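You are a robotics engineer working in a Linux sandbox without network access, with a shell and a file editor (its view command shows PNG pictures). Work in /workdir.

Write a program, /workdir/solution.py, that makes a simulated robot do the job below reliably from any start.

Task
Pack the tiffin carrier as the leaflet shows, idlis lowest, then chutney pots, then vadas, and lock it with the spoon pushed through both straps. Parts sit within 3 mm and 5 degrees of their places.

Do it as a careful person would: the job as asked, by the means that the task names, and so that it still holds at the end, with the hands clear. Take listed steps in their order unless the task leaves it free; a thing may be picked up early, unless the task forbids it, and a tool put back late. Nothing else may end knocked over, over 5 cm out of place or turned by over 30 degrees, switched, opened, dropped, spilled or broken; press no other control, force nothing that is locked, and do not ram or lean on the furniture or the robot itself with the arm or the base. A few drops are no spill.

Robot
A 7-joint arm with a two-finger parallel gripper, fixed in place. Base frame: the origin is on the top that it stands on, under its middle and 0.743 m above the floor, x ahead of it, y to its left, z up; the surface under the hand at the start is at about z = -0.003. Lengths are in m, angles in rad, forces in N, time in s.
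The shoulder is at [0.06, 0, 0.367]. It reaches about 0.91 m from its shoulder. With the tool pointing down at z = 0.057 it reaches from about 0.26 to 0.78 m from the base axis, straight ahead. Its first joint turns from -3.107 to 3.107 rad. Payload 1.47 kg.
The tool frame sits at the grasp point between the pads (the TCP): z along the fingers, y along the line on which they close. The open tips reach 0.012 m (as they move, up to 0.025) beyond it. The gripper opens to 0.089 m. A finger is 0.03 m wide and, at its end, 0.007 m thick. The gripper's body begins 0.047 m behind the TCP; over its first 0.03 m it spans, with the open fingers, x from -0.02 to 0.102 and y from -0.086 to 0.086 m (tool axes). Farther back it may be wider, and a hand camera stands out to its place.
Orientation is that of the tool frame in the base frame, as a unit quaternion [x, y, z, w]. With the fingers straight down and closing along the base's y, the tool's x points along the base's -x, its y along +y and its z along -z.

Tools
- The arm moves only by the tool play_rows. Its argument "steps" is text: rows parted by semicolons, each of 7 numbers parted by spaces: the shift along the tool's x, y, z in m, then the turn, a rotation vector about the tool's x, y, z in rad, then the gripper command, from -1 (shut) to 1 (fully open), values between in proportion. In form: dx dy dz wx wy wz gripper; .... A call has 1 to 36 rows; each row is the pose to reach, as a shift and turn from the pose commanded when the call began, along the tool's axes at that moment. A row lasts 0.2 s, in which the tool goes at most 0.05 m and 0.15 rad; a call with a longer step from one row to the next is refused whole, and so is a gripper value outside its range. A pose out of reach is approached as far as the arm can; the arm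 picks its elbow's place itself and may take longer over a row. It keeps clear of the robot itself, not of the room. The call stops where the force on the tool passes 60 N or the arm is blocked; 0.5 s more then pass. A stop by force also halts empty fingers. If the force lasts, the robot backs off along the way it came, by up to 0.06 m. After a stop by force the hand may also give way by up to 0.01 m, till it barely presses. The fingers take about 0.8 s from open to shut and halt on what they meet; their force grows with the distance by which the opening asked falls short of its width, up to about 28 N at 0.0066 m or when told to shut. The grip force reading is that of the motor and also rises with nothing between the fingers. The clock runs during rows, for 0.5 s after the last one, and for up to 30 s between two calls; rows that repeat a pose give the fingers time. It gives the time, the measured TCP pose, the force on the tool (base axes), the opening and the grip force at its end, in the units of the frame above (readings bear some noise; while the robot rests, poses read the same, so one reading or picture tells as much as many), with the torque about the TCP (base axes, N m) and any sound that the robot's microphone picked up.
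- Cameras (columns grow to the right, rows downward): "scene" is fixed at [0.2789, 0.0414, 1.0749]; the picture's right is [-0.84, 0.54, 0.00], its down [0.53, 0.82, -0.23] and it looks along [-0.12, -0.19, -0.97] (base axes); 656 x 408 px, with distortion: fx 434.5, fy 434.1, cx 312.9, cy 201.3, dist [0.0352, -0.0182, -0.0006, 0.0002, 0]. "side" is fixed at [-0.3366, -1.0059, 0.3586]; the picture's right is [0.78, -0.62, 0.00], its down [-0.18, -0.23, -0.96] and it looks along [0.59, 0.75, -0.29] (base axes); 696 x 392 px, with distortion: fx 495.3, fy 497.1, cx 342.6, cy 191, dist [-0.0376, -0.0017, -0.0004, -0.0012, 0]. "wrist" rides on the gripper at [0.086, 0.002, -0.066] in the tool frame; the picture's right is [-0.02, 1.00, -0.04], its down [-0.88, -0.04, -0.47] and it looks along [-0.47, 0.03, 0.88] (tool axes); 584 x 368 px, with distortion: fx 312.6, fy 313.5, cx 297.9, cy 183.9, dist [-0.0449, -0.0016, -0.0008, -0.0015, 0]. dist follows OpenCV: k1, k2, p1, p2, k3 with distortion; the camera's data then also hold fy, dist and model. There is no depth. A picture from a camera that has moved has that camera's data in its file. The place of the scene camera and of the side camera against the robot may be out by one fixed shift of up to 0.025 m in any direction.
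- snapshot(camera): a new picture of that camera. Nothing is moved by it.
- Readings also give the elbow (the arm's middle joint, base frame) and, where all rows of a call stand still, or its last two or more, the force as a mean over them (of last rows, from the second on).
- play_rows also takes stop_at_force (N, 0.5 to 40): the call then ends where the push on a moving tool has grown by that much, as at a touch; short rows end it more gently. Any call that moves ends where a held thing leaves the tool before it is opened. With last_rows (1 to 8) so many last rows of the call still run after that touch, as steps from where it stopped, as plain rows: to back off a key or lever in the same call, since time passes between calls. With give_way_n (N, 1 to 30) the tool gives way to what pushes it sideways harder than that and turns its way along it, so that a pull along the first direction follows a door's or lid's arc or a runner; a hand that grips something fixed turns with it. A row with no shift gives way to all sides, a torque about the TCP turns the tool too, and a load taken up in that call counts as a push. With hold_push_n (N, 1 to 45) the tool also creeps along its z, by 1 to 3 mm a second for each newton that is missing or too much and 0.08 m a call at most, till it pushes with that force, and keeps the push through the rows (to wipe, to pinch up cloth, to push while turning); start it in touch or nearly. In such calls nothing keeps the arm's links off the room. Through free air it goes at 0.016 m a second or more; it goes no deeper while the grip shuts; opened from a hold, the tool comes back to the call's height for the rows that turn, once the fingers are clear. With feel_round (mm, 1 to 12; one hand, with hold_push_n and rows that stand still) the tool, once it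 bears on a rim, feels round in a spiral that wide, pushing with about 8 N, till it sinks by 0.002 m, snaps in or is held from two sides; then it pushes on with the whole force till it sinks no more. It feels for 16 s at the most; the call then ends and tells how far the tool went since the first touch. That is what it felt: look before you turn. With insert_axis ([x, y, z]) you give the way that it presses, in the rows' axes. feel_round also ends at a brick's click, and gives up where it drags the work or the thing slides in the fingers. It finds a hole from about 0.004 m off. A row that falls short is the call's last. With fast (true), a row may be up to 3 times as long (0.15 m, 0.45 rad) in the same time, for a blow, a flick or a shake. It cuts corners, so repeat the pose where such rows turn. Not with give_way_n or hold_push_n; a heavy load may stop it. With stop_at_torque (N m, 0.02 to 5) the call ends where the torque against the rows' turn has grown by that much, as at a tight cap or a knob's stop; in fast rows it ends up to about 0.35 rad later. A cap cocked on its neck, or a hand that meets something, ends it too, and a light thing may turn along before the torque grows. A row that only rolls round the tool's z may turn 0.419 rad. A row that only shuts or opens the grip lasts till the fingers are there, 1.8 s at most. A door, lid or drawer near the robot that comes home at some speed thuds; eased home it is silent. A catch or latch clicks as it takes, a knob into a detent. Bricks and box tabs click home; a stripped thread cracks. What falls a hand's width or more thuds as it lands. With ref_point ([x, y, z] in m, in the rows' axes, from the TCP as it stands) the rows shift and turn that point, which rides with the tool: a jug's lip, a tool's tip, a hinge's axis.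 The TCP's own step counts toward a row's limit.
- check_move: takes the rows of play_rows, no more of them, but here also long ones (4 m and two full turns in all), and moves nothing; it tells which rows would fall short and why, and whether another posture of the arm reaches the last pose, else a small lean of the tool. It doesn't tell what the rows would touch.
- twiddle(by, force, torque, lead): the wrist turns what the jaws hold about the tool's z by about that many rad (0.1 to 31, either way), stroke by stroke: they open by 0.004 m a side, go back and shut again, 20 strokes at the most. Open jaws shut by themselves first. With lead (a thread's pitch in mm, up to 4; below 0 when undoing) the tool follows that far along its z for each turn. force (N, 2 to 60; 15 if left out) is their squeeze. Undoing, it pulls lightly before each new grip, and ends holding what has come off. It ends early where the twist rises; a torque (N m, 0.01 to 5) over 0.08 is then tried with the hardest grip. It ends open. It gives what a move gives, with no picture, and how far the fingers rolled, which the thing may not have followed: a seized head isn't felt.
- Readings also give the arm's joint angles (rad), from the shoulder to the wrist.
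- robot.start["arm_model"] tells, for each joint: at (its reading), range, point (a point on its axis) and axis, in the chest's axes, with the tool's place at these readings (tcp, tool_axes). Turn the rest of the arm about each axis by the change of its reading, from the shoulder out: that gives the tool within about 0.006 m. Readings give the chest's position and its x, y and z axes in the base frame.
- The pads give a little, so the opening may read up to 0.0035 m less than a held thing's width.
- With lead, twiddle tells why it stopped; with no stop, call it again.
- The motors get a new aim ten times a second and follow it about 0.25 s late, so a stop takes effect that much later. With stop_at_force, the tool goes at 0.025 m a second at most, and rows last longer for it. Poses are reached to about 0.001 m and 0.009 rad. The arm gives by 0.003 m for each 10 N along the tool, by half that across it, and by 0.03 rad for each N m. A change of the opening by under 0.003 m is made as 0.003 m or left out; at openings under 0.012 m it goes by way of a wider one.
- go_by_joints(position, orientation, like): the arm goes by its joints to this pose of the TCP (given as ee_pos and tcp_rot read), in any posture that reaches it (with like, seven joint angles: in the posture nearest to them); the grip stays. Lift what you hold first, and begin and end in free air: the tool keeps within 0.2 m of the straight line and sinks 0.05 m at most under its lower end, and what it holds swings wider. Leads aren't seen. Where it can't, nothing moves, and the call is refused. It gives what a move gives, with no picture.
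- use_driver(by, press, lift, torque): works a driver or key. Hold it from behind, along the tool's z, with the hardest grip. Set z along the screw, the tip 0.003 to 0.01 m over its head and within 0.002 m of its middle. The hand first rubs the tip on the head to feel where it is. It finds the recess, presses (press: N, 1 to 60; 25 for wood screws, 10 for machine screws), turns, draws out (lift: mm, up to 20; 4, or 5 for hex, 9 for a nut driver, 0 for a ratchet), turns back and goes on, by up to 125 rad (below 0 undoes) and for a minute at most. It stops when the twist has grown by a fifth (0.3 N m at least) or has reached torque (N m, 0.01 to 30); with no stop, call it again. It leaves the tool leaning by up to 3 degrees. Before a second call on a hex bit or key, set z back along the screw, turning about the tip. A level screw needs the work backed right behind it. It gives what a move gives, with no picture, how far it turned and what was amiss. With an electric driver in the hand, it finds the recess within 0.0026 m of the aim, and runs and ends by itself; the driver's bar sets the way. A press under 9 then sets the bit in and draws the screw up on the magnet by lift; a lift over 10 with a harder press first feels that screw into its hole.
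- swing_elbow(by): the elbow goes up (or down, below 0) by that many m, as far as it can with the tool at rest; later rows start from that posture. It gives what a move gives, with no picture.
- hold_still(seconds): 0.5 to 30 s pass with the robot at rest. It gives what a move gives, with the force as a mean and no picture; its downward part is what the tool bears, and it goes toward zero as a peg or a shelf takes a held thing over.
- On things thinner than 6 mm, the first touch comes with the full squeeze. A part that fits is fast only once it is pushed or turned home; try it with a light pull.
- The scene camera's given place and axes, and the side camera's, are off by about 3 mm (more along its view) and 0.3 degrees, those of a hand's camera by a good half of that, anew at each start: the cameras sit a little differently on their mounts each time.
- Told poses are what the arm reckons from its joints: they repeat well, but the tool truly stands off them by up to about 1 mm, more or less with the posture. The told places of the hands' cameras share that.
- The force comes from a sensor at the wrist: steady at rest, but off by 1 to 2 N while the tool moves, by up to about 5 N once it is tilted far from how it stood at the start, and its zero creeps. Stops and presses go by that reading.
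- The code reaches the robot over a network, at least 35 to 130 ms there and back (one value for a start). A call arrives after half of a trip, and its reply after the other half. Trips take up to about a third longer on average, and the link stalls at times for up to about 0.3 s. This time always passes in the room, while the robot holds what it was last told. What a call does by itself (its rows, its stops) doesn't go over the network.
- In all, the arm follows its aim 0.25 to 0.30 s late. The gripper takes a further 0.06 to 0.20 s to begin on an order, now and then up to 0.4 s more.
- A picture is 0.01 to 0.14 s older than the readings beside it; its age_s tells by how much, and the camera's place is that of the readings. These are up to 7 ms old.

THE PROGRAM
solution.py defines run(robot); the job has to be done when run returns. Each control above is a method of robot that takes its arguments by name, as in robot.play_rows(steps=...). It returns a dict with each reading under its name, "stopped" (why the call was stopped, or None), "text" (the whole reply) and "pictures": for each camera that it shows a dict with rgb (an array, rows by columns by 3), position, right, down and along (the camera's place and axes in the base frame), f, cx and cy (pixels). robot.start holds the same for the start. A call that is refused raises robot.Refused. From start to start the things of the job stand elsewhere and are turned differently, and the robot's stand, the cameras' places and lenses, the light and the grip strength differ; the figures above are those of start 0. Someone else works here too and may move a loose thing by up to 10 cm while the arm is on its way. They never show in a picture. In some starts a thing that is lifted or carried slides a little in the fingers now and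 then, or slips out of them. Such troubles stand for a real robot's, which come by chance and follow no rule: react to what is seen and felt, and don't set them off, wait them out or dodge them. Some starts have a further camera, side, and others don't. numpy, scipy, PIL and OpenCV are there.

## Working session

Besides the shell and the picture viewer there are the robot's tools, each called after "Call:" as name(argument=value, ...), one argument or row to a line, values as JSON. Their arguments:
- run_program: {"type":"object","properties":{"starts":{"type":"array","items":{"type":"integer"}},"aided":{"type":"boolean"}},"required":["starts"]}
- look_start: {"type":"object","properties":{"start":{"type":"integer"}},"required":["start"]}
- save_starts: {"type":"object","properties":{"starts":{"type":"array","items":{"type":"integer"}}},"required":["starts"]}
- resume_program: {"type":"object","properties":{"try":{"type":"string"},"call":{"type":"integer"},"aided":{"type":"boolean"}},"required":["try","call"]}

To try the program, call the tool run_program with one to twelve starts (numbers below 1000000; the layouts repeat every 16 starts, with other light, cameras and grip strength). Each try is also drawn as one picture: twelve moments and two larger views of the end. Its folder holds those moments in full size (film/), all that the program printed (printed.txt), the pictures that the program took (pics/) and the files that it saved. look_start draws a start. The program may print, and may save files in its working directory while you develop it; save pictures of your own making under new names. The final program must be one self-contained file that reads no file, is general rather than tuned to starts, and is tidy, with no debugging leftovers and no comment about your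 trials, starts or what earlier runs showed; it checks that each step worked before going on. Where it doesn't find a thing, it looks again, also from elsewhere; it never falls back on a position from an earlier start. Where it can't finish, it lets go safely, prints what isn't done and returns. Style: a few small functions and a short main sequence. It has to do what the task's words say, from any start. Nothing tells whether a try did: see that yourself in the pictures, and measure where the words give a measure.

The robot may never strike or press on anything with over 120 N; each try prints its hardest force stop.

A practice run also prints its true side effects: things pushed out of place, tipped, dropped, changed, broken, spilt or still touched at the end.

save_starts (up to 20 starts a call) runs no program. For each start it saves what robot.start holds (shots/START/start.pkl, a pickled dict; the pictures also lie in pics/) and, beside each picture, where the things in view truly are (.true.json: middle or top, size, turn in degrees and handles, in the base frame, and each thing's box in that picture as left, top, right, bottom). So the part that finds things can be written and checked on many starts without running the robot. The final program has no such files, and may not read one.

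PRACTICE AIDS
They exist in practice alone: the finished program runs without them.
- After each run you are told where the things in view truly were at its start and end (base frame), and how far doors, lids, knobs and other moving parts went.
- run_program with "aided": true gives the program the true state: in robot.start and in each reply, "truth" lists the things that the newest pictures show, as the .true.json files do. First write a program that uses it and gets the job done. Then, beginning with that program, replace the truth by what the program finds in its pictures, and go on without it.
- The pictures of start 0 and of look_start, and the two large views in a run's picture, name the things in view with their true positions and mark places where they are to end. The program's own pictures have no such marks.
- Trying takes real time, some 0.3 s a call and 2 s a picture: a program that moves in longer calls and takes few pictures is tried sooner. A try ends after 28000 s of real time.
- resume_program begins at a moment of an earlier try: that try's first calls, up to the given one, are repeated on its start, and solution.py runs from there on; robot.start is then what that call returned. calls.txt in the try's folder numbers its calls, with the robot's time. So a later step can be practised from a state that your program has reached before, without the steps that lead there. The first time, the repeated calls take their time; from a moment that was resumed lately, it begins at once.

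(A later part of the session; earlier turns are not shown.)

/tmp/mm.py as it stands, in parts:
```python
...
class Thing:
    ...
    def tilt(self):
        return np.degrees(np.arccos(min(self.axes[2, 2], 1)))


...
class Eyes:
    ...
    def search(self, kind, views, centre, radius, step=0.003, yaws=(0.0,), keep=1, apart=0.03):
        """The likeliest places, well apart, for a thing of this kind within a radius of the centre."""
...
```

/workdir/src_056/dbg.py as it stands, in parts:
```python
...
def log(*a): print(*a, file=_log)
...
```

View /tmp/a.png

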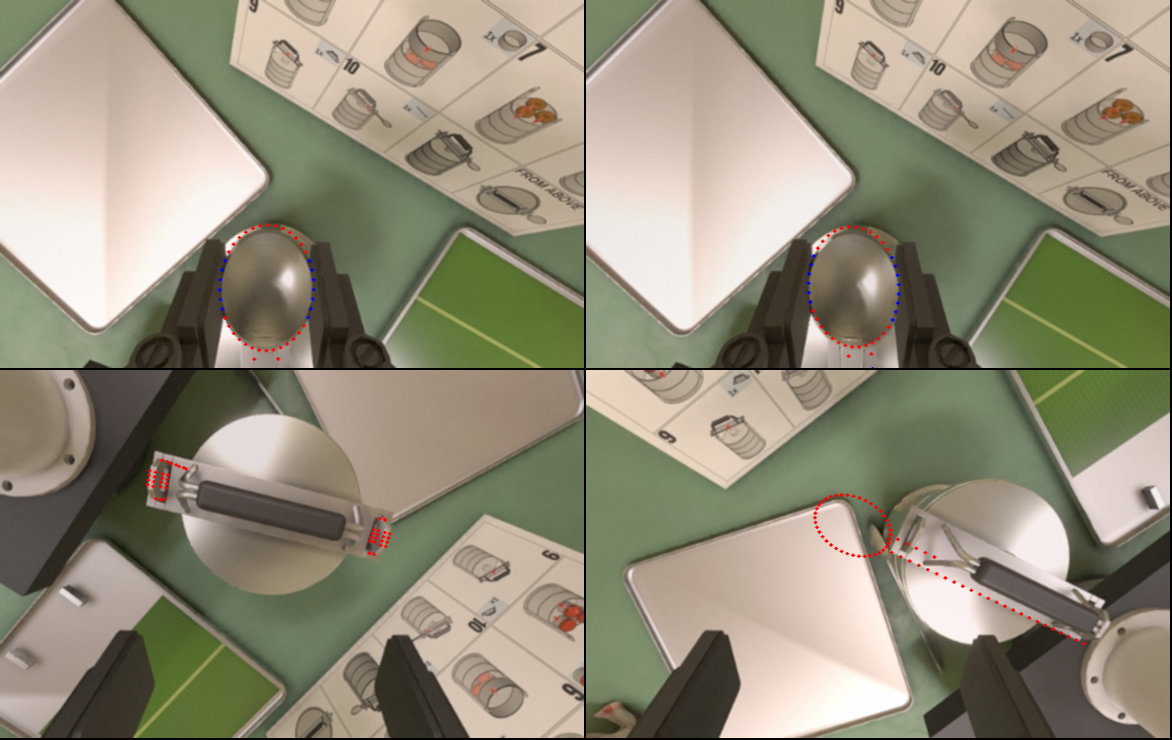

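```bash
cd /workdir && cat > t76.py <<'E'
import glob,re,sys,numpy as np
np.set_printoptions(precision=1,suppress=True)
for d in sorted(glob.glob('/workdir/runs/0[45]*_start*')):
    if not glob.glob(d+'/log.txt') or int(d.split('/')[-1][:3])<46: continue
    for l in open(d+'/log.txt'):
        h=re.search(r'\] y(\S+) l(\S+) r',l)
        if h and l.startswith('   #'): yaw,lean=float(h[1]),float(h[2])
        if l.startswith('SLID'):
            g=re.search(r'track (\w+).* by \[(.*?)\] ERR \[(.*?)\] tilt(\d+)',prev)
            if g and g[1]!='tin':
                by,err=(np.array(g[k].split(),float) for k in (2,3)); s=by-err; u=np.array([np.cos(np.radians(yaw)),np.sin(np.radians(yaw)),0])
                if s[2]<-2.5 and abs(lean)>5: print(g[1],'lean',lean,'ahead %.1f down %.1f'%(s@u,-s[2]),'tool-z would give %.1f'%(s[2]*np.tan(np.radians(lean))))
        if not l.startswith('   '): prev=l
E
python3 t76.py; awk '/PLAN idli/{n++} n==3' runs/056_start165/log.txt | grep -E "^(PLAN|RESULT|NUDGE|LOW|FELL)|pose c" | grep -v "0.055" | cut -c1-130
```

```text
pot lean 6.0 ahead 0.0 down 5.3 tool-z would give -0.6
pot lean 6.0 ahead 0.1 down 3.5 tool-z would give -0.4
pot lean 11.9 ahead -0.2 down 2.9 tool-z would give -0.6
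lid lean 33.2 ahead -0.2 down 3.6 tool-z would give -2.4
lid lean -14.7 ahead -0.0 down 4.3 tool-z would give 1.1
pot lean -13.9 ahead 2.6 down 12.2 tool-z would give 3.0
pot lean 5.9 ahead 0.5 down 3.5 tool-z would give -0.4
lid lean -15.1 ahead 0.4 down 5.2 tool-z would give 1.4
lid lean 12.0 ahead -0.5 down 3.2 tool-z would give -0.7
pot lean 5.9 ahead -0.4 down 5.8 tool-z would give -0.6
lid lean -15.1 ahead -1.3 down 4.8 tool-z would give 1.3
pot lean 5.9 ahead 0.3 down 5.2 tool-z would give -0.5
pot lean 20.2 ahead -1.0 down 7.4 tool-z would give -2.7
lid lean -14.9 ahead -1.9 down 4.2 tool-z would give 1.1
lid lean 11.9 ahead -0.3 down 2.8 tool-z would give -0.6
PLAN idli[ 242.7 -175.1    0.6] y0.0 t0.0 s0.82 c21.8 [  0.0015   0.       0.0046 -14.       0.0449] [135.       0.014  225.      
LOW -0.7 ERR [-0.7  0.  -0.4] tilt0
FELL ERR [-0.7  0.  15.6] tilt0
RESULT idli seen [1.  2.8 0. ] 3.0 TRUE [-0.3  0.8 -0.7] 1.1 tilt0
NUDGE idli [-1.  -2.8 -0. ]
   pose c2.9 80.0 [ -0.005    0.       0.0239 -12.       0.0192]
RESULT idli seen [-0.4  2.4  0. ] 2.5 TRUE [-2.3  0.8 -0.7] 2.5 tilt0
NUDGE idli [ 0.4 -2.4 -0. ]
   pose c3.1 80.0 [ -0.005    0.       0.0239 -12.       0.0192]
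RESULT idli seen [-2.6  0.7  0. ] 2.6 TRUE [-3.3  0.8 -0.7] 3.5 tilt0
NUDGE idli [ 2.6 -0.7 -0. ]
   pose c4.3 80.0 [ -0.005    0.       0.0239 -12.       0.0192]
RESULT idli seen [-2.9  0.4  0. ] 2.9 TRUE [-3.3  0.8 -0.7] 3.5 tilt0
NUDGE idli [ 2.9 -0.4 -0. ]
   pose c4.4 80.0 [ -0.005    0.       0.0239 -12.       0.0192]
RESULT idli seen [-2.7  1.   0. ] 2.9 TRUE [-3.3  1.8 -0.7] 3.8 tilt0
NUDGE idli [ 2.7 -1.  -0. ]
   pose c4.3 80.0 [ -0.005    0.       0.0239 -12.       0.0192]
RESULT idli seen [-3.2  0.8  0. ] 3.3 TRUE [-4.3  0.8 -0.7] 4.4 tilt0
NUDGE idli [ 3.2 -0.8 -0. ]
   pose c4.5 80.0 [ -0.005    0.       0.0239 -12.       0.0192]
RESULT idli seen [-3.2  0.7  0. ] 3.3 TRUE [-4.3  0.8 -0.7] 4.4 tilt0
NUDGE idli [ 3.2 -0.7 -0. ]
   pose c4.5 80.0 [ -0.005    0.       0.0239 -12.       0.0192]
RESULT idli seen [-2.9  0.4  0. ] 2.9 TRUE [-4.3  0.8 -0.7] 4.4 tilt0
NUDGE idli [ 2.9 -0.4 -0. ]
   pose c4.4 80.0 [ -0.005    0.       0.0239 -12.       0.0192]
RESULT idli seen [-3.1  0.1  0. ] 3.1 TRUE [-4.3  0.8 -0.7] 4.4 tilt0
```

```bash
cd /workdir && ls && wc -l src/*.py && cat mk mkfinal && sed -n 1,400p src/task.py
```

```text
__pycache__
ba.py
bad
e1.py
e2.py
e3.py
e4.py
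e5.py
ed.py
ex
fcal.py
fd
fe
fin
fm
fr
head.py
last.py
lg
lib0.py
lint.py
mk
mkfinal
mont.py
nd
nu
pics
pm.py
prof.py
rs
runs
sh1
shots
sl
solution.py
sp
sq
sq2
sq3
src
src_019
src_027
src_036
src_040
src_045
src_046
src_048
src_050
src_053
src_056
st
start0
t1.py
t10.py
t11.py
t12.py
t13.py
t14.py
t15.py
t16.py
t17.py
t18.py
t2.py
t20.py
t21.py
t22.py
t23.py
t24.py
t25.py
t26.py
t27.py
t28.py
t29.py
t3.py
t30.py
t31.py
t32.py
t33.py
t34.py
t35.py
t36.py
t37.py
t38.py
t39.py
t4.py
t40.py
t41.py
t42.py
t43.py
t44.py
t45.py
t46.py
t47.py
t48.py
t49.py
t5.py
t50.py
t51.py
t52.py
t53.py
t54.py
t55.py
t56.py
t57.py
t58.py
t59.py
t6.py
t60.py
t61.py
t62.py
t63.py
t64.py
t65.py
t66.py
t67.py
t68.py
t69.py
t7.py
t70.py
t71.py
t72.py
t73.py
t74.py
t75.py
t76.py
t8.py
t9.py
tl
tt
v
ve
vt.py
  134 src/aided1.py
  200 src/bench.py
   64 src/dbg.py
    9 src/exp.py
  354 src/motion.py
  113 src/shapes.py
  589 src/task.py
  304 src/vision.py
 1767 total
#!/bin/bash
cd /workdir/src; cat motion.py shapes.py vision.py bench.py "$@" > ../solution.py; python3 -m py_compile ../solution.py
#!/bin/bash
cd /workdir/src; cat motion.py shapes.py vision.py bench.py task.py | grep -v '#DBG' > ${1:-../solution.py}; python3 -m py_compile ${1:-../solution.py}


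Grasp = namedtuple("Grasp", "ahead side height lean width turns flaw", defaults=[0])
Plan = namedtuple("Plan", "cost thing grasp pick_turn spare put_turn drop")
LAYERS = (("idli", 33, (45, 135, 225, 315)), ("pot", 31, (30, 150, 270)), ("vada", 31, (30, 150, 270)))
STRAP_TOP, LOCKED, DRAWN = 175, np.array([103, 0, 148]), 160
TIP, STEM = np.array([-189, 0, 13]), np.array([-85, 0, 13])
TOPS = {"tin": 6, "idli": 20, "pot": 30, "vada": 20, "lid": 28, "handle": 49, "spoon": 11, "frame": 4}
NEAR_ENOUGH = {"tin": 1.4, "idli": 1.4, "pot": 1.2, "vada": 1.2, "lid": 1.6, "handle": 3, "spoon": 1.5}
FAINTER = {"spoon": 0.7, "pot": 0.7, "idli": 0.88}  # these show less plainly from close by
SOFT = {"idli": 42, "vada": 47.8}  # greatest widths
BITE = 6.3  # how far the fingertips reach past the widest part of soft food
SPARES = (0.014, 0.007, 0.0035)
ACROSS = np.add.outer((90, 270), (0, -12, 12, -24, 24)).ravel()
SWIVELS, SKEWS = np.array([0, -23, 23]), np.arange(-8, 8.1, 0.5)
JIGGLE = np.vstack([np.zeros((2, 3)), 1.5 * unit([0, 180, 90, 270]), 2.6 * unit([45, 225, 135, 315, 0, 180, 90, 270])])
PROBES = 2.5 * np.array([[0, 0, 0], [0, 1, 0], [0, -1, 0], [0, 0, 1], [0, 0, -1], [0, 1.8, 0.4], [0, -1.8, 0.4]])
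SEATS = {  # the height over its seat to which a part is lowered, that under which it counts as in, the push it may meet
    "tin": (2, 3.2, 0.7), "lid": (-1, 1, 20), "handle": (1, 6, 20)}


def steps():
    """What goes where in the frame, in the leaflet's order."""
    for level, (food, radius, angles) in enumerate(LAYERS):
        yield "tin", (4 + 40 * level) * UP
        for angle in angles:
            yield food, radius * unit(angle) + (10 + 40 * level) * UP
    yield from (("lid", 124 * UP), ("handle", 152 * UP), ("spoon", LOCKED))


def grasps(kind, scale):
    """Ways to hold a thing: the fingertips' place from its foot, the lean, its width, the hand's turns against it."""
    turns = np.arange(0, 360, 5.0 if kind in FOOD else 10.0)
    for lean in (-14, -6, 0, 6, 12, 20, 28) if kind in FOOD else (-15, 0, 12, 22, 33):
        rise, slope, _ = unit(lean) * MM
        if kind == "tin":
            ahead = -(12.5 * MM + 7.5 * abs(slope)) * slope / rise
            yield from (Grasp(ahead, side * scale, 46 * scale - 0.025, lean, 4 * scale, turns) for side in (59, -59))
        elif kind == "lid":
            yield Grasp(-6 * slope, 0, 13 * scale + 14 * abs(slope), lean, 32 * scale, turns)
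        elif kind == "handle":
            yield Grasp(-14 * slope, 0, 42 * scale - 0.014, lean, 14 * scale, (0, 180))
        elif kind == "spoon":
            for depth, end in itertools.product((13, 9, 5), (0, 180)):
                yield Grasp(-depth * slope, 0, 14 * scale - depth * rise, lean, 34 * scale, (end,), 2 * (13 - depth))
        elif kind == "pot":
            yield from (Grasp(ahead * MM, 0, 14 * scale + 6 * abs(slope), lean, 46 * scale, turns) for ahead in (-6, 0, 6))
        else:
            for shift in (-10, -5, 0, 5, 10):
                ahead, height = shift * rise - BITE * slope, 10 * scale - BITE * rise - shift * slope
                if height > 12.5 * abs(slope) + 0.5 * MM:
                    yield Grasp(ahead, 0, height, lean, SOFT[kind] * scale, turns, (150 * ahead) ** 2)


def grasp_pose(p, grasp, yaw):
    pose = Pose(p + grasp.ahead * unit(yaw) + grasp.side * unit(yaw + 90) + grasp.height * UP, yaw, grasp.lean)
    return shifted(pose, -tip_depth(grasp.width) * tool_axes(pose)[:, 2])


def alike(a, b):
    return np.linalg.norm(a.p - b.p) < 0.03 and abs(wrap(a.yaw - b.yaw)) < 20 and abs(a.lean - b.lean) < 10


class Packer:
    def __init__(self, robot):
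        self.arm = Arm(robot)
        self.bench = Bench(self.arm)
        self.held, self.grasp, self.hold, self.origin = None, None, None, None
        self.tried, self.failed, self.places = None, [], {}
        self.last_thing = None  #DBG

    def cost(self, pose, boxes, points, room):
        """Grows as the fingers or the hand lack room, with the arm's strain, and near poses that failed."""
        gaps = clearances(pose, boxes, points)
        lack = np.maximum([1 - gaps[:5].min() / room, 1 - gaps[5:].min() / 0.006], 0)
        return 10 * lack @ lack + self.arm.strain(pose) + 8 * sum(alike(pose, other) for other in self.failed)

    def best_turn(self, places, yaw, grasp, spare, points, room):
        """The cost of the turn that suits the hand best at all these places, and that turn."""
        boxes = hand_boxes(grasp.width + spare, grasp.width)
        return min((max(self.cost(grasp_pose(p, grasp, yaw + by), boxes, points, room) for p in places), by)
                   for by in grasp.turns)

    def best_way(self, thing, ways, spare=0):
        """The cost, the turn and the way, among these ways to meet a thing, that suit the hand best."""
        points = self.bench.obstacles(thing.p, thing)
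        scored = [(*self.best_turn([thing.p], thing.yaw, grasp, spare, points, 3 * MM), grasp) for grasp in ways]
        return min(scored, key=lambda s: s[0] + abs(s[2].lean - ways[0].lean) / 4)

    def best_pose(self, thing, ways):
        _, by, grasp = self.best_way(thing, ways)
        log('   pose c%.1f' % _, by, np.array(grasp[:5]))  #DBG
        self.tried = grasp_pose(thing.p, grasp, thing.yaw + by)
        return self.tried

    def plan(self, things, place):
        """Which of these like things to take, and how; food at the edge of reach goes first, while the tin has room."""
        bench, kind, puts = self.bench, things[0].kind, []
        backs = np.linspace(0, DRAWN, 6 if kind == "spoon" else 1)
        way = np.array([bench.target(kind, place + back * unit(0)) for back in backs])
        points = np.vstack([bench.obstacles(p, things[0]) for p in way])
        for grasp in grasps(kind, bench.scale):
            for drop in (0, 0.006, 0.01, 0.013, 0.0155, 0.018) if kind in SOFT else (0,):
                cost, put_turn = self.best_turn(way + drop * UP, bench.frame.yaw, grasp, 0.004, points, 2 * MM)
                puts.append((cost + 400 * drop + abs(grasp.lean) / 10 + grasp.flaw, grasp, put_turn, drop))
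                if cost < 2:
                    break
        best, farthest = Plan(np.inf, *[None] * 6), max(things, key=lambda thing: span(thing.p - self.arm.shoulder))
        for thing in [farthest] if kind in FOOD and span(farthest.p - self.arm.shoulder) > 0.72 else things:
            points = bench.obstacles(thing.p, thing)
            for (put_cost, grasp, put_turn, drop), spare in itertools.product(sorted(puts, key=lambda p: p[0]), SPARES):
                if put_cost + 300 * (0.014 - spare) < best.cost:
                    cost, pick_turn = self.best_turn([thing.p], thing.yaw, grasp, spare, points, 3 * MM)
                    plan = Plan(cost + put_cost + 300 * (0.014 - spare), thing, grasp, pick_turn, spare, put_turn, drop)
                    best = min(best, plan, key=lambda p: p.cost)
        return best

    def spoon_turn(self, turns):
        """Which of these turns of the frame suits the spoon's way best; a half turn is no more than a change of sides."""
        frame, axes, costs = self.bench.frame, self.bench.frame.axes, {}
        for by in turns:
            frame.axes = turn(by) @ axes
            costs[by] = self.plan(self.bench.perches(*self.bench.all("spoon")), LOCKED).cost + 15 * bool(by % 180)
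        frame.axes = axes
        log('sides', {by: round(float(cost), 1) for by, cost in costs.items()})  #DBG
        return min(costs, key=costs.get)

    def choose_side(self):
        """Decides from which side the spoon will go in; the frame's x axis then points there."""
        frame = self.bench.frame
        if self.spoon_turn(np.r_[SWIVELS, SWIVELS + 180]) > 90:
            frame.axes = turn(frame.yaw + 180)
        self.bench.carrier.put(frame.p, frame.axes)
        self.bench.packed.append(frame)

    def make_room(self):
        """Turns the carrier a little by its handle, where the spoon has no room before the strap."""
        arm, carrier, start = self.arm, self.bench.carrier, self.arm.pose
        by = self.spoon_turn(SWIVELS)
        with contextlib.suppress(OutOfReach):
            for spin in (by / 2, by + np.sign(by), by) if by else ():
                arm.move(Pose(carrier.p + turn(spin) @ (start.p - carrier.p), start.yaw + spin, start.lean))
        carrier.put(carrier.p, turn(arm.pose.yaw - start.yaw) @ carrier.axes)

    def squeeze_gently(self, width):
        """Shuts the fingers just far enough to hold soft food; small changes go by way of a wider opening."""
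        arm, opening = self.arm, width - 0.3 * MM
        while opening > width - 5 * MM:
            arm.grip(opening)
            felt = arm.squeeze()
            log('   squeeze %.1f %.2f' % ((opening - width) / MM, felt))  #DBG
            if felt > 0.4:
                return
            arm.grip(opening + 4 * MM)
            opening -= (0.25 if felt > 0.16 else 0.5) * MM
        raise Lost("nothing is between the fingers")

    def approach(self, thing, plan):
        """Brings the open fingers round the thing, and looks at it on the way."""
        arm, bench, views = self.arm, self.bench, []
        self.tried = pose = grasp_pose(thing.p, plan.grasp, thing.yaw + plan.pick_turn)
        arm.grip(plan.grasp.width + plan.spare)
        arm.travel(shifted(pose, 0.1 * UP), pose)
        for height, step, least in ((0.03, 0.005, 0.95), (0, 0.003, 0.75)):
            views.append(bench.look())
            if not bench.track(thing, views, square(0.012), least * FAINTER.get(thing.kind, 1)):
                raise Lost(f"the {thing.kind} is not where it was")
            pose = grasp_pose(thing.p, plan.grasp, thing.yaw + plan.pick_turn)
            arm.move(at_height(pose, arm.p[2]))
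            if arm.move(shifted(pose, height * UP), step, stop_at_force=3) and arm.p[2] > pose.p[2] + 2.5 * MM:
                raise Trouble(f"something is in the way of the {thing.kind}")

    def pick(self, thing, plan):
        arm, bench = self.arm, self.bench
        self.approach(thing, plan)
        if thing.kind in SOFT:
            self.squeeze_gently(plan.grasp.width)
        else:
            arm.grip(0.0)
        if not arm.holding() or abs(arm.gap - plan.grasp.width) > 0.006:
            raise Lost(f"the {thing.kind} is not between the fingers")
        self.grasp = plan.grasp
        self.centre(thing)
        if thing.kind == "spoon":
            bench.track(thing, [bench.look()], square(0.005), 0.4, SKEWS)
        self.note_hold(thing)
        self.lift(thing)
        if not arm.holding():
            raise Trouble(f"the {thing.kind} does not come along")

    def centre(self, thing):
        """The fingers draw a thing to their middle; a tin's wall also lines up along the pads."""
        p, yaw, _ = self.arm.pose
        off = p - grasp_pose(thing.p + self.grasp.height * thing.axes[:, 2], self.grasp, yaw).p
        thing.p = thing.p + turn(yaw) @ (off @ turn(yaw) * [thing.kind == "tin", 1, 0])

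    def lift(self, thing):
        """Lifts a thing; where it reaches under the plate of the robot's stand, draws it out first."""
        arm, points = self.arm, self.bench.place(thing, SHAPES[thing.kind].body)
        way, by = unit(heading(off_plate(thing.p))), np.zeros(3)
        while span(off_plate(points + by)).min() < (0.012 if thing.kind == "spoon" else MM):
            by = by + 0.003 * way
        self.origin, arm.keep_off = shifted(arm.pose, by), 0.38 if thing.kind == "spoon" else 0.28
        if by.any():
            arm.move(shifted(arm.pose, 0.012 * UP), 0.004)
            arm.move(shifted(arm.pose, by), 0.006)
        arm.move(shifted(self.origin, (0.02 if thing.kind == "spoon" else 0.06) * UP), 0.01)

    def note_hold(self, thing):
        self.held, self.hold = thing, ((thing.p - self.arm.p) @ self.arm.axes, self.arm.axes.T @ thing.axes)
        self.arm.carrying = True

    def carried(self):
        """The held thing, where the hand now has it."""
        self.held.put(self.arm.p + self.arm.axes @ self.hold[0], self.arm.axes @ self.hold[1])
        return self.held

    def check_hold(self, view):
        """Makes sure that the thing is still held, and measures it anew if it has plainly slid."""
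        arm, bench, thing = self.arm, self.bench, self.carried()
        if not arm.holding():
            raise Lost(f"the {thing.kind} slipped out of the fingers")
        score, p, axes = bench.match(thing, [view], square(0.7 * MM, 0.35 * MM)).max(), thing.p, thing.axes
        swings = range(-12, 13, 3), (arm.p + 0.015 * arm.axes[:, 2], arm.axes[:, 1])
        turns = {"tin": swings, "lid": swings, "spoon": (SKEWS,)}.get(thing.kind, ())
        if bench.track(thing, [view], square(0.002, MM, np.arange(-14, 2) * MM), 0.5, *turns):
            if thing.kind == "tin":
                self.centre(thing)
            elif thing.kind == "handle":
                thing.put(p * FLAT + thing.p * UP, axes)
            if thing.p[2] < p[2] - 2.5 * MM or score < 0.6 * thing.score:
                log('SLID %.2f' % score, true_of(thing))  #DBG
                self.note_hold(thing)
        self.carried()

    def aim(self, place, spin=0):
        """The pose of the hand that brings the held thing level to its place."""
        thing, pose = self.carried(), self.arm.pose
        spin = spin if thing.kind in ROUND else wrap(self.bench.frame.yaw - thing.yaw, 180)
        pose = Pose(self.bench.target(thing.kind, place), pose.yaw + spin,
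                    pose.lean - np.degrees(thing.axes[:, 2] @ unit(pose.yaw)))
        return shifted(pose, -tool_axes(pose) @ self.hold[0])

    def look_down(self, thing):
        """A picture from straight above a thing, with its length across the picture; from higher up with a full hand."""
        height, leans = (0.34, (0, 10)) if self.held else (0.26, (18, 8, 26))
        self.arm.travel(self.best_pose(thing, [Grasp(0.055, 0, height + self.bench.table - thing.p[2], lean, OPEN, ACROSS)
                                               for lean in leans]))
        view = self.bench.look()
        if self.held:
            self.carried()
        return view

    def overlook(self):
        """Looks down on the carrier, and follows it."""
        for _ in range(3):
            view = self.look_down(self.bench.frame)
            if self.bench.track_carrier([view]):
                return view
            self.bench.find_carrier()
        raise Trouble("the carrier is not to be seen")

    def bring(self, place, plan, height):
        """Carries the held thing to a height over its place, and looks at both."""
        arm, bench, kind = self.arm, self.bench, self.held.kind
        for seen in (False, True):
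            self.tried = grasp_pose(bench.target(kind, place), plan.grasp, bench.frame.yaw + plan.put_turn)
            back = DRAWN * bench.scale * bench.frame.axes[:, 0] * (kind == "spoon")
            arm.travel(*[shifted(self.tried, by) for by in (height * UP, height * UP + back, back, 0)])
            view = bench.look()
            self.check_hold(view)
            if bench.carrier_shows(view) or seen:
                return
            if not bench.carrier_shows(self.look_down(bench.frame)):
                self.overlook()

    def lower(self, place, spin=0):
        """Lowers the held part toward its seat till it bears; returns how far above the seat it ends."""
        arm, low = self.arm, SEATS[self.held.kind][0]
        goal = self.aim(place + low * UP, spin)
        arm.move(at_height(arm.pose, max(arm.p[2] + 0.005, goal.p[2] + 0.009)), 0.004)
        arm.move(at_height(goal, arm.p[2]), 0.004)
        if arm.p[2] < goal.p[2] + 0.03 or not arm.move(shifted(goal, 0.01 * UP), 0.004, stop_at_force=3):
            arm.move(goal, 0.0012, stop_at_force=3 if low > 0 else 5)
        return (arm.p[2] - goal.p[2]) / MM + low

    def seat(self, place):
        """Sets the held part on the one below; where it catches, tries round about, then where it sank deepest."""
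        arm, bench, kind, stops = self.arm, self.bench, self.held.kind, []
        play = sum(bench.local(bench.frame, tin.p) * FLAT for tin in bench.top_tin() if kind in ROUND)
        free, (_, high, push) = arm.rest()[2], SEATS[kind]
        for k, by in enumerate([*JIGGLE, *JIGGLE]):
            stops.append(self.lower(place + 0.7 * play + by, 5 * (kind == "lid" and 0 < k < 5)))
            log('seat %.1f' % stops[-1], np.round(arm.rest() - free * UP, 1))  #DBG
            if stops[-1] < high + min(k, 5) / 6 * (kind == "lid") and arm.rest()[2] - free < push:
                return
            if k >= len(JIGGLE) and stops[-1] < min(*stops, 8) + 1:
                return
            if k == 0:
                arm.move(shifted(arm.pose, 0.015 * UP), 0.005)
                self.check_hold(bench.look())
        raise Trouble(f"the {kind} does not seat")

    def put(self, place, plan):
        arm = self.arm
        over = (STRAP_TOP - place[2]) * self.bench.scale
        self.bring(place, plan, over + 0.03)
        goal = self.aim(place)
        arm.move(shifted(goal, (over + 0.012) * UP), 0.005)
        if self.held.kind in FOOD:
            goal = shifted(goal, (plan.drop + 0.5 * MM) * UP)
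            if arm.ease(shifted(goal, 0.02 * UP), 2.5, 0.005) > 0.003:
                raise Trouble(f"the {self.held.kind} does not go in")
            arm.move(goal, 0.0015, stop_at_force=1.5)
            self.bench.look(); log('LOW %.1f' % ((arm.p - goal.p)[2] / MM), true_of(self.carried()))  #DBG
        else:
            self.seat(place)
        if self.held.kind == "handle":
            self.make_room()
        self.let_go()

    def amend_hold(self, bowl, tip):
        """Notes that the two ends of the held spoon are off by so much, in its own axes."""
        spoon, bend = self.carried(), Rotation.from_rotvec(np.cross(unit(0), tip - bowl) / TIP[0])
        spoon.put(self.bench.place(spoon, bowl), spoon.axes @ bend.as_matrix())
        self.note_hold(spoon)

    def level_spoon(self, place):
        """Feels the near strap's top with the spoon's tip, to learn how far the tip droops; tells whether it did."""
        arm, bench = self.arm, self.bench
        for _ in range(4):
            arm.move(self.aim(place + [146, 0, 75]), 0.01, stop_at_force=3)
            free = arm.torque()
            arm.move(self.aim(place + [146, 0, 24]), 0.005, stop_at_force=3)
            arm.sink(0.03, lambda: (arm.torque() - free) @ bench.frame.axes[:, 1] > 0.05)
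            droop = bench.local(bench.frame, bench.place(self.carried(), TIP))[2] - STRAP_TOP - 1.5
            log('DROOP %.1f' % droop)  #DBG
            self.amend_hold(np.zeros(3), -droop * UP)
            if abs(droop) < 4:
                break
        for back in (146, DRAWN):
            arm.move(self.aim(place + [back, 0, 24]), 0.005)
        return abs(droop) < 4

    def push_through(self, place):
        """Pushes the spoon in by steps: gives way where its stem bears, and feels round where its tip keeps catching."""
        arm, back, caught, probes = self.arm, DRAWN, np.inf, list(np.diff(PROBES, axis=0))
        arm.move(self.aim(place + [back, 0, 0]), 0.005, stop_at_force=3)
        free = np.array([arm.rest(), arm.torque()])
        for _ in range(90):
            back -= 4
            stopped = arm.move(self.aim(place + [back, 0, 0]), 0.001, stop_at_force=1.3 if back > 130 else 1.9)
            force, torque = ([arm.rest(), arm.torque()] - free) @ self.bench.frame.axes
            log('PUSH', back, np.round(force, 1), np.round(torque, 2), 'STOP' * stopped)  #DBG
            push = force * [0, 1, 1] + 25 * np.cross(unit(0), torque)
            off = -np.sign(push) * (abs(push) > 1.2)
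            if stopped or min(force[0], -torque[1] / SENSOR) > 1:
                again, caught, back = caught - back < 9, back, back + 8
                arm.move(self.aim(place + [back, 0, 0]), 0.002)
                if again and not probes:
                    break
                self.amend_hold(1.2 * off * (abs(force) > 1.2), probes.pop(0) if again else np.zeros(3))
                arm.move(self.aim(place + [back - 1, 0, 0]), 0.0005)
            elif back:
                self.amend_hold(1.2 * off, 0.6 * off * ((back > 130) | (push * UP > 0)))
            else:
                return True
        return False

    def thread(self, place, plan):
        """Pushes the spoon through both straps; where it does not go, draws it back and measures anew."""
        for _ in range(2):
            self.bring(place, plan, 0.075)
            if self.level_spoon(place) and self.push_through(place):
                return self.let_go()
            for height in (0, 75):
                self.arm.move(self.aim(place + [DRAWN, 0, height]), 0.005)
            self.overlook()
        raise Trouble("the spoon does not go through the straps")

    def let_go(self):
        arm, narrow = self.arm, not self.held or self.carried().kind in FOOD
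        self.held, arm.carrying, arm.keep_off = None, False, 0.28
        arm.grip(min(arm.gap + (0.0045 if narrow else 0.012), OPEN))
        arm.rest()
        if narrow and self.last_thing: self.bench.look(); log('FELL', true_of(self.last_thing))  #DBG
        self.rise()

    def rise(self):
        arm = self.arm
        if arm.p[2] < CLEAR_Z + 0.03:
            with contextlib.suppress(OutOfReach):
                arm.move(shifted(arm.pose, 0.03 * UP), 0.01)
            arm.climb(max(CLEAR_Z, arm.p[2] + 0.03))
        arm.grip(OPEN)

    def inspect(self, things):
        """Looks into the carrier; returns how far each of the things is from its place."""
        bench, views = self.bench, [self.overlook()]
        for thing in things:
```

```bash
cd /workdir && sed -n 400,600p src/task.py; cat src/dbg.py src/exp.py
```

```text
        for thing in things:
            thing.put(thing.p * FLAT + bench.target(thing.kind, self.places[thing]) * UP, turn(thing.yaw))
            if thing.kind == "spoon":
                thing.p = thing.p - 1.5 * MM * UP
                views.append(self.look_down(thing))
            if thing.kind == "idli":
                found = bench.fit_crease(thing, views[0], square(0.012, 0.3 * MM))
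            else:
                found = bench.track(thing, views, square(0.012), 0.5 if thing.kind == "spoon" else 0.7)
            if not found and thing not in bench.packed:
                raise Lost(f"the {thing.kind} is not where it was put")
            result(bench, thing, self.places[thing], thing.p - bench.target(thing.kind, self.places[thing]))  #DBG
        return [thing.p - bench.target(thing.kind, self.places[thing]) for thing in things]

    def touch_top(self, thing):
        """Sets the fingertips lightly on a thing; returns how far above its seen top that is, and the free force."""
        arm, scale = self.arm, self.bench.scale
        gap, turns = 18 * scale * (thing.kind == "idli"), np.arange(0, 360, 10.0)
        pose = self.best_pose(thing, [Grasp(ahead * MM, 0, TOPS[thing.kind] * scale + abs(lean) / 4700, lean, gap, turns)
                                      for lean in (0, -6, 6, -12, 12, 20) for ahead in (0, -5, 5)])
        arm.grip(gap)
        arm.travel(at_height(pose, CLEAR_Z), pose)
        if arm.ease(shifted(pose, 0.012 * UP), 2, 0.005) < 0.003:
            free = arm.rest()[2]
            early = arm.move(shifted(pose, 0.004 * UP), 0.001, stop_at_force=1.5)
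            if early or arm.sink(0.011, lambda: arm.rest()[2] - free > 1.1):
                return arm.p[2] - pose.p[2], free
        raise Trouble(f"the fingers miss the {thing.kind}")

    def nudge(self, thing, by):
        """Slides a thing along by its top."""
        log('NUDGE', thing.kind, np.round(by / MM, 1))  #DBG
        try:
            self.arm.drag(by, self.touch_top(thing)[1])
            thing.p = thing.p + by / 2
        except Trouble as trouble:
            log('NUDGEFAIL', trouble)  #DBG
            self.failed.append(self.tried)
        self.rise()

    def shove(self, thing, by):
        """Takes hold of a seated part again, and moves it along."""
        log('NUDGE shove', thing.kind, np.round(by / MM, 1))  #DBG
        arm, plan = self.arm, self.plan([thing], self.places[thing])
        self.tried = pose = grasp_pose(thing.p, plan.grasp, thing.yaw + plan.pick_turn)
        arm.grip(plan.grasp.width + plan.spare)
        arm.travel(at_height(pose, CLEAR_Z), pose)
        if arm.ease(pose, 2, 0.005) < 0.003:
            arm.grip(0.0)
            arm.move(shifted(pose, by + MM * UP), 0.0007)
        self.let_go()

    def gauge(self):
        """Touches the frame's floor, so that the arm's heights agree with those seen."""
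        for _ in range(3):
            was, high = self.bench.frame.p, np.inf
            with contextlib.suppress(Trouble):
                high, _ = self.touch_top(self.bench.frame)
            self.rise()
            self.overlook()
            log('GAUGE %.1f' % (high / MM), true_of(self.bench.frame))  #DBG
            if abs(high) < 0.005 and span(self.bench.frame.p - was) < 0.02:
                self.arm.offset = -high * UP
                return

    def correct(self, thing):
        """Checks the thing's place, and slides it and the food beside it to where they belong."""
        layer = [other for other in self.bench.packed if other.kind == thing.kind and other.kind in FOOD] + [thing]
        for left in range(2 + 2 * len(layer), -1, -1):
            off, worst = max(zip(self.inspect(layer), layer), key=lambda pair: span(pair[0]))
            if span(off) < NEAR_ENOUGH[thing.kind] * MM or not left:
                break
            (self.shove if left % 2 and thing.kind in ("tin", "lid", "spoon") else self.nudge)(worst, -off * FLAT)
        if span(off) > 3 * MM:
            print(f"Not done: the {worst.kind} sits {span(off) / MM:.0f} mm from its place")

    def set_down(self):
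        """Brings back what is still held, or as near as the arm gets, and clears the hand."""
        arm = self.arm
        for by in np.arange(0, 0.1, 0.02) if self.held else ():
            easy = (arm.shoulder + 0.45 * unit(arm.bearing(self.origin.p)) - self.origin.p) * FLAT
            goal = shifted(self.origin, by * unit(heading(easy)))
            with contextlib.suppress(Lost, OutOfReach):
                if arm.holding():
                    arm.travel(shifted(goal, 0.05 * UP), goal)
                    arm.move(goal, 0.002, stop_at_force=2)
                break
        self.let_go()

    def slide_out(self, plan, place):
        """Slides food out of the tray's corner, if the fingers lack room there; tells whether it did."""
        thing, was = plan.thing, plan.thing.p
        by = 0.01 * unit(heading(self.bench.tray_near(was)[0] - was))
        thing.p = was + by
        better, thing.p = plan.cost > 8 and self.plan([thing], place).cost < plan.cost - 8, was
        if better:
            self.nudge(thing, by)
            self.bench.track(thing, [self.look_down(thing)], square(0.012), 0.8)
        return span(thing.p - was) > 0.003

    def stem_ways(self, spoon, perch):
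        """Ways to take the spoon by its stem to a perch, with a turn over the tray's middle: cost, grasp and poses."""
        bench, stem = self.bench, self.bench.place(spoon, STEM)
        points = np.vstack([bench.obstacles(bench.place(thing, STEM), spoon) for thing in (spoon, perch)])
        for lean, end, depth in itertools.product((0, -15, 12, 22, 33), (0, 180), (10, 4)):
            height = max(stem[2] - depth * MM, bench.ground(stem)) + abs(lean) / 4700 - spoon.p[2]
            grasp = Grasp(STEM[0] * bench.scale * unit(end)[0], 0, height, lean, 9 * bench.scale, (end,), (10 - depth) / 3)
            a, b = (grasp_pose(thing.p, grasp, thing.yaw + end) for thing in (spoon, perch))
            over = bench.tray_near(stem)[0] + (max(a.p[2], b.p[2]) + 0.02) * UP
            way = [a, *[Pose(over, a.yaw + k * wrap(b.yaw - a.yaw), lean) for k in (0, 0.5, 1)], at_height(b, over[2]), b]
            boxes = hand_boxes(grasp.width + SPARES[1], grasp.width)
            cost = max(self.cost(pose, boxes, points, 3 * MM) for pose in way)
            winding = sum(np.diff([self.arm.twist(pose) / 70 for pose in way]) ** 2)
            yield 0.7 * cost + grasp.flaw + abs(lean) / 10 + winding, grasp, way

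    def lay_out(self, plan, place):
        """Lays the spoon across a rim of the tray, if its bowl can be held better there; tells whether it did."""
        arm, bench, spoon, ways = self.arm, self.bench, plan.thing, []
        for perch in bench.perches(spoon):
            cost, grasp, way = min(self.stem_ways(spoon, perch), key=lambda way: way[0])
            ways.append((cost + self.plan([perch], place).cost, grasp, way, perch))
            log('   perch %.1f %.1f' % (cost, ways[-1][0]), perch, grasp.lean, grasp.turns)  #DBG
        cost, grasp, way, perch = min(ways, key=lambda way: way[0])
        if cost > plan.cost - 3:
            return False
        self.pick(spoon, Plan(cost, spoon, grasp, *grasp.turns, SPARES[1], None, 0))
        if span(arm.p - way[1].p) > 0.15:
            arm.travel(*way[1:])
        for self.tried in way[1:-1]:
            arm.move(self.tried, 0.012)
        arm.move(way[-1], 0.002, stop_at_force=2)
        self.let_go()
        spoon.put(perch.p, perch.axes)
        return True

    def recover(self, thing, place, trouble):
        """Clears the hand and finds the thing again; tells whether it lies about where it belongs."""
        bench, kind, hand, was = self.bench, thing.kind, self.arm.p, thing.p
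        print(f"Starting over with the {kind}: {trouble}")
        log('TROUBLE', trouble)  #DBG
        self.set_down()
        bench.find_again(thing, hand, bench.target(kind, place))
        if not isinstance(trouble, Lost) or span(thing.p - was) < 0.003:
            self.failed.append(self.tried)
        if kind == "spoon" and thing.p[2] < bench.ground(thing.p) - 9 * MM:
            print("Not done: the spoon has fallen on its face, and is not turned over")
        off = thing.p - bench.target(kind, place)
        return span(off) < (0.03 if kind in FOOD else 0.008) and abs(off[2]) < 0.006

    def pack(self, kind, place):
        """Brings one thing of this kind to its place; after trouble, finds it again and goes on from there."""
        bench, there = self.bench, False
        self.failed, choice = [], [thing for thing in bench.all(kind) if thing not in bench.packed]
        for _ in range(10):
            plan = self.plan(choice, place)
            thing, self.places[plan.thing] = plan.thing, place
            self.last_thing = thing; save_state(self)  #DBG
            log('PLAN', thing, 'c%.1f' % plan.cost, np.array(plan.grasp[:5]), np.array(plan[3:]))  #DBG
            try:
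                if not there:
                    if kind in FOOD and self.slide_out(plan, place) or kind == "spoon" and self.lay_out(plan, place):
                        continue
                    self.pick(thing, plan)
                    (self.thread if kind == "spoon" else self.put)(place, plan)
                self.correct(thing)
                return bench.packed.append(thing)
            except Trouble as trouble:
                there = self.recover(thing, place, trouble)
            if span(thing.p - bench.frame.p) < 0.07:
                choice = [thing]
        raise Trouble(f"the {kind} does not get into place")


def run(robot):
    packer, todo = Packer(robot), list(steps())
    todo = todo[:LIMIT]  #DBG
    try:
        packer.bench.survey()
        report(packer.bench)  #DBG
        packer.choose_side()
        packer.gauge()
        while todo:
            packer.pack(*todo[0])
            todo.pop(0)
        packer.rise()
    except (Trouble, robot.Refused) as trouble:
        log('GAVEUP', traceback.format_exc())  #DBG
        print(f"Stopped, as {trouble}. Not packed: " + ", ".join(kind for kind, _ in todo))
        with contextlib.suppress(Trouble, robot.Refused):
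            packer.set_down()


import pickle, time, traceback
LIMIT = 99
import warnings; warnings.simplefilter("error", RuntimeWarning)
_log = open('log.txt', 'w', buffering=1)
np.set_printoptions(precision=4, suppress=True, linewidth=200)
def log(*a): print(*a, file=_log)
class Spy:
    def __init__(s, r): s.r = r; s.start = r.start; s.Refused = r.Refused; s.n = 0; s.k = 0; s.last = r.start; s.truth = r.start.get('truth'); pickle.dump(dict(r.start), open('start.pkl', 'wb'))
    def __getattr__(s, name):
        def f(**kw):
            s.k += 1
            try: o = getattr(s.r, name)(**kw)
            except s.Refused as e:
                s.k -= 1; log('   #%d REFUSED' % s.k, name, e); raise
            if o.get('truth'): s.truth = o['truth']
            if name == 'snapshot':
                c = dict(o['pictures'][kw['camera']]); l = s.last
                c.update(ee=l['ee_pos'], rot=l['tcp_rot'], truth=o.get('truth'), q=l['joint angles'], gap=l['finger_gap'], cam=kw['camera'], call=s.k)
                pickle.dump(c, open('s%03d.pkl' % s.n, 'wb')); log('   #%d snap s%03d' % (s.k, s.n)); s.n += 1
            elif 'ee_pos' in o:
                s.last = o; A = Rotation.from_quat(o['tcp_rot']).as_matrix()
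                log('   #%d' % s.k, name[:4], kw['steps'].count(';') + 1 if 'steps' in kw else '', *['%s=%s' % (k[:7], v) for k, v in kw.items() if k not in ('steps', 'seconds', 'like', 'position', 'orientation')], 't%.0f' % o['time_s'], np.round(np.array(o['ee_pos']) * 1000, 1),
                    'y%.1f l%.1f r%.1f' % (wrap(heading(A[:, 1]) - 90), np.degrees(np.arctan2(A[2, 0], -A[2, 2])), np.degrees(A[2, 1])), 'F', o.get('mean force', o['force']), 'M', o['moment'], 'g%.1f/%.1f' % (o['finger_gap'] * 1000, o['finger_force']),
                    *(['q', np.round(o['joint angles'], 1)] if name != 'hold_still' else []), o['stopped'] or '', *[k for k in o if k.startswith(('out of', 'sound', 'hear'))], *[l for l in o['text'].split('\n') if 'thud' in l or 'click' in l])
            else: log('   #%d' % s.k, name, o['text'][:300])
            return o
        return f
_run = run
def run(robot):
    global SPY
    SPY = Spy(robot); t = time.process_time()
    try: _run(SPY)
    except Exception: log(traceback.format_exc()); print(traceback.format_exc()[-200:])
    log('cpu', time.process_time() - t)
Thing.__repr__ = lambda s: '%s%s y%.1f t%.1f s%.2f' % (s.kind, np.round(s.p * 1000, 1), s.yaw, s.tilt, s.score)
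def true_of(t):
    c = [(np.array([*q['centre'][:2], q['foot_top_z'][0]]), q) for q in SPY.truth or [] if q['name'].split()[-1] == t.kind]
    if not c: return 'no truth'
    p, q = min(c, key=lambda c: np.linalg.norm(c[0] - t.p))
    return 'ERR %s tilt%s' % (np.round((t.p - p) * 1000, 1), q['tilt']) + (' dyaw%.1f' % wrap(t.yaw - q['yaw'], 180) if t.kind in ('frame', 'handle') else '')
def report(b):
    SPY.truth = SPY.start.get('truth')
    for t in b.things: log('stock', t, true_of(t))
    log('scale', b.scale * 1000, [q['size'][2] / .175 for q in SPY.truth or [] if 'frame' in q['name']], 'table', b.table, 'mount', b.mount * 1000, [[round(r.score, 2) for r in t] for t in b.trays])
    pickle.dump(dict(things=[vars(t) for t in b.things], trays=[[vars(r) for r in t] for t in b.trays], scale=b.scale, mount=b.mount, table=b.table), open('bench.pkl', 'wb'))
def result(b, t, place, off):
    T = SPY.truth or []; f = [q for q in T if 'frame' in q['name']]; s = ''
    if f and t.kind != 'spoon':
        f = f[0]; yaw = b.frame.yaw + wrap(f['yaw'] - b.frame.yaw, 180); goal = np.array([*f['centre'][:2], f['foot_top_z'][0]]) + turn(yaw) @ place * f['size'][2] / 175
        c = [(np.array([*q['centre'][:2], q['foot_top_z'][0]]) - goal, q['tilt']) for q in T if q['name'].split()[-1] == t.kind]
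        if c: d, tilt = min(c, key=lambda c: np.linalg.norm(c[0])); s = 'TRUE %s %.1f tilt%s' % (np.round(d * 1000, 1), np.linalg.norm(d) * 1000, tilt)
    log('AGAIN' if t in b.packed else 'RESULT', t.kind, 'seen', np.round(off * 1000, 1), '%.1f' % (np.linalg.norm(off) * 1000), s)
def save_state(k):
    b = k.bench; log('STATE', SPY.k)
    pickle.dump(dict(things=[vars(t) for t in b.things], trays=[[vars(r) for r in t] for t in b.trays], scale=b.scale, mount=b.mount, table=b.table, packed=[b.things.index(t) for t in b.packed], hold=k.hold, grasp=k.grasp and tuple(k.grasp), offset=k.arm.offset, gains=b.gains, held=k.held and b.things.index(k.held), places={b.things.index(t): p for t, p in k.places.items()}, model=SPY.start.get('arm_model')), open('state%d.pkl' % SPY.k, 'wb'))
def load_state(robot, path):
    d = pickle.load(open('/workdir/runs/' + path, 'rb')); robot.start.setdefault('arm_model', d['model']); k = Packer(robot); b = k.bench
    def th(q): t = Thing('x', UP); vars(t).update(q); return t
    b.things = [th(q) for q in d['things']]; b.trays = [[th(q) for q in t] for t in d['trays']]; b.scale, b.mount, b.table = d['scale'], d['mount'], d['table']
    for i in d['packed']: b.load(b.things[i]) if hasattr(b, 'load') else b.packed.append(b.things[i])
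    k.hold = d['hold']; k.grasp = d.get('grasp') and Grasp(*d['grasp']); k.arm.offset = d.get('offset', np.zeros(3)); b.gains = d.get('gains'); k.held = d['held'] and b.things[d['held']]; k.arm.opening = 0 if k.held else OPEN; k.places = {b.things[i]: p for i, p in d['places'].items()}; k.last_thing = None
    return k
def run(robot):
    k = load_state(robot, '054_start144/state978.pkl'); arm = k.arm
    print(robot.start['text'][:600])
    here = arm.pose
    for goal in (Pose(np.array([.19, -.252, .33]), 126, 6), Pose(np.array([.195, -.249, .37]), 114, 4), Pose(np.array([.207, -.242, .37]), 91, 0), Pose(np.array([.24, -.29, .33]), 91, 0), Pose(np.array([.17, -.262, .33]), 91, 0)):
        r = robot.check_move(steps=arm.rows(between(here, goal, 0.01)))
        print(r['text'][:300])
    r = robot.play_rows(steps=arm.rows(between(here, Pose(np.array([.19, -.252, .33]), 126, 6), 0.01)))
    print(r['text'][:900])
```

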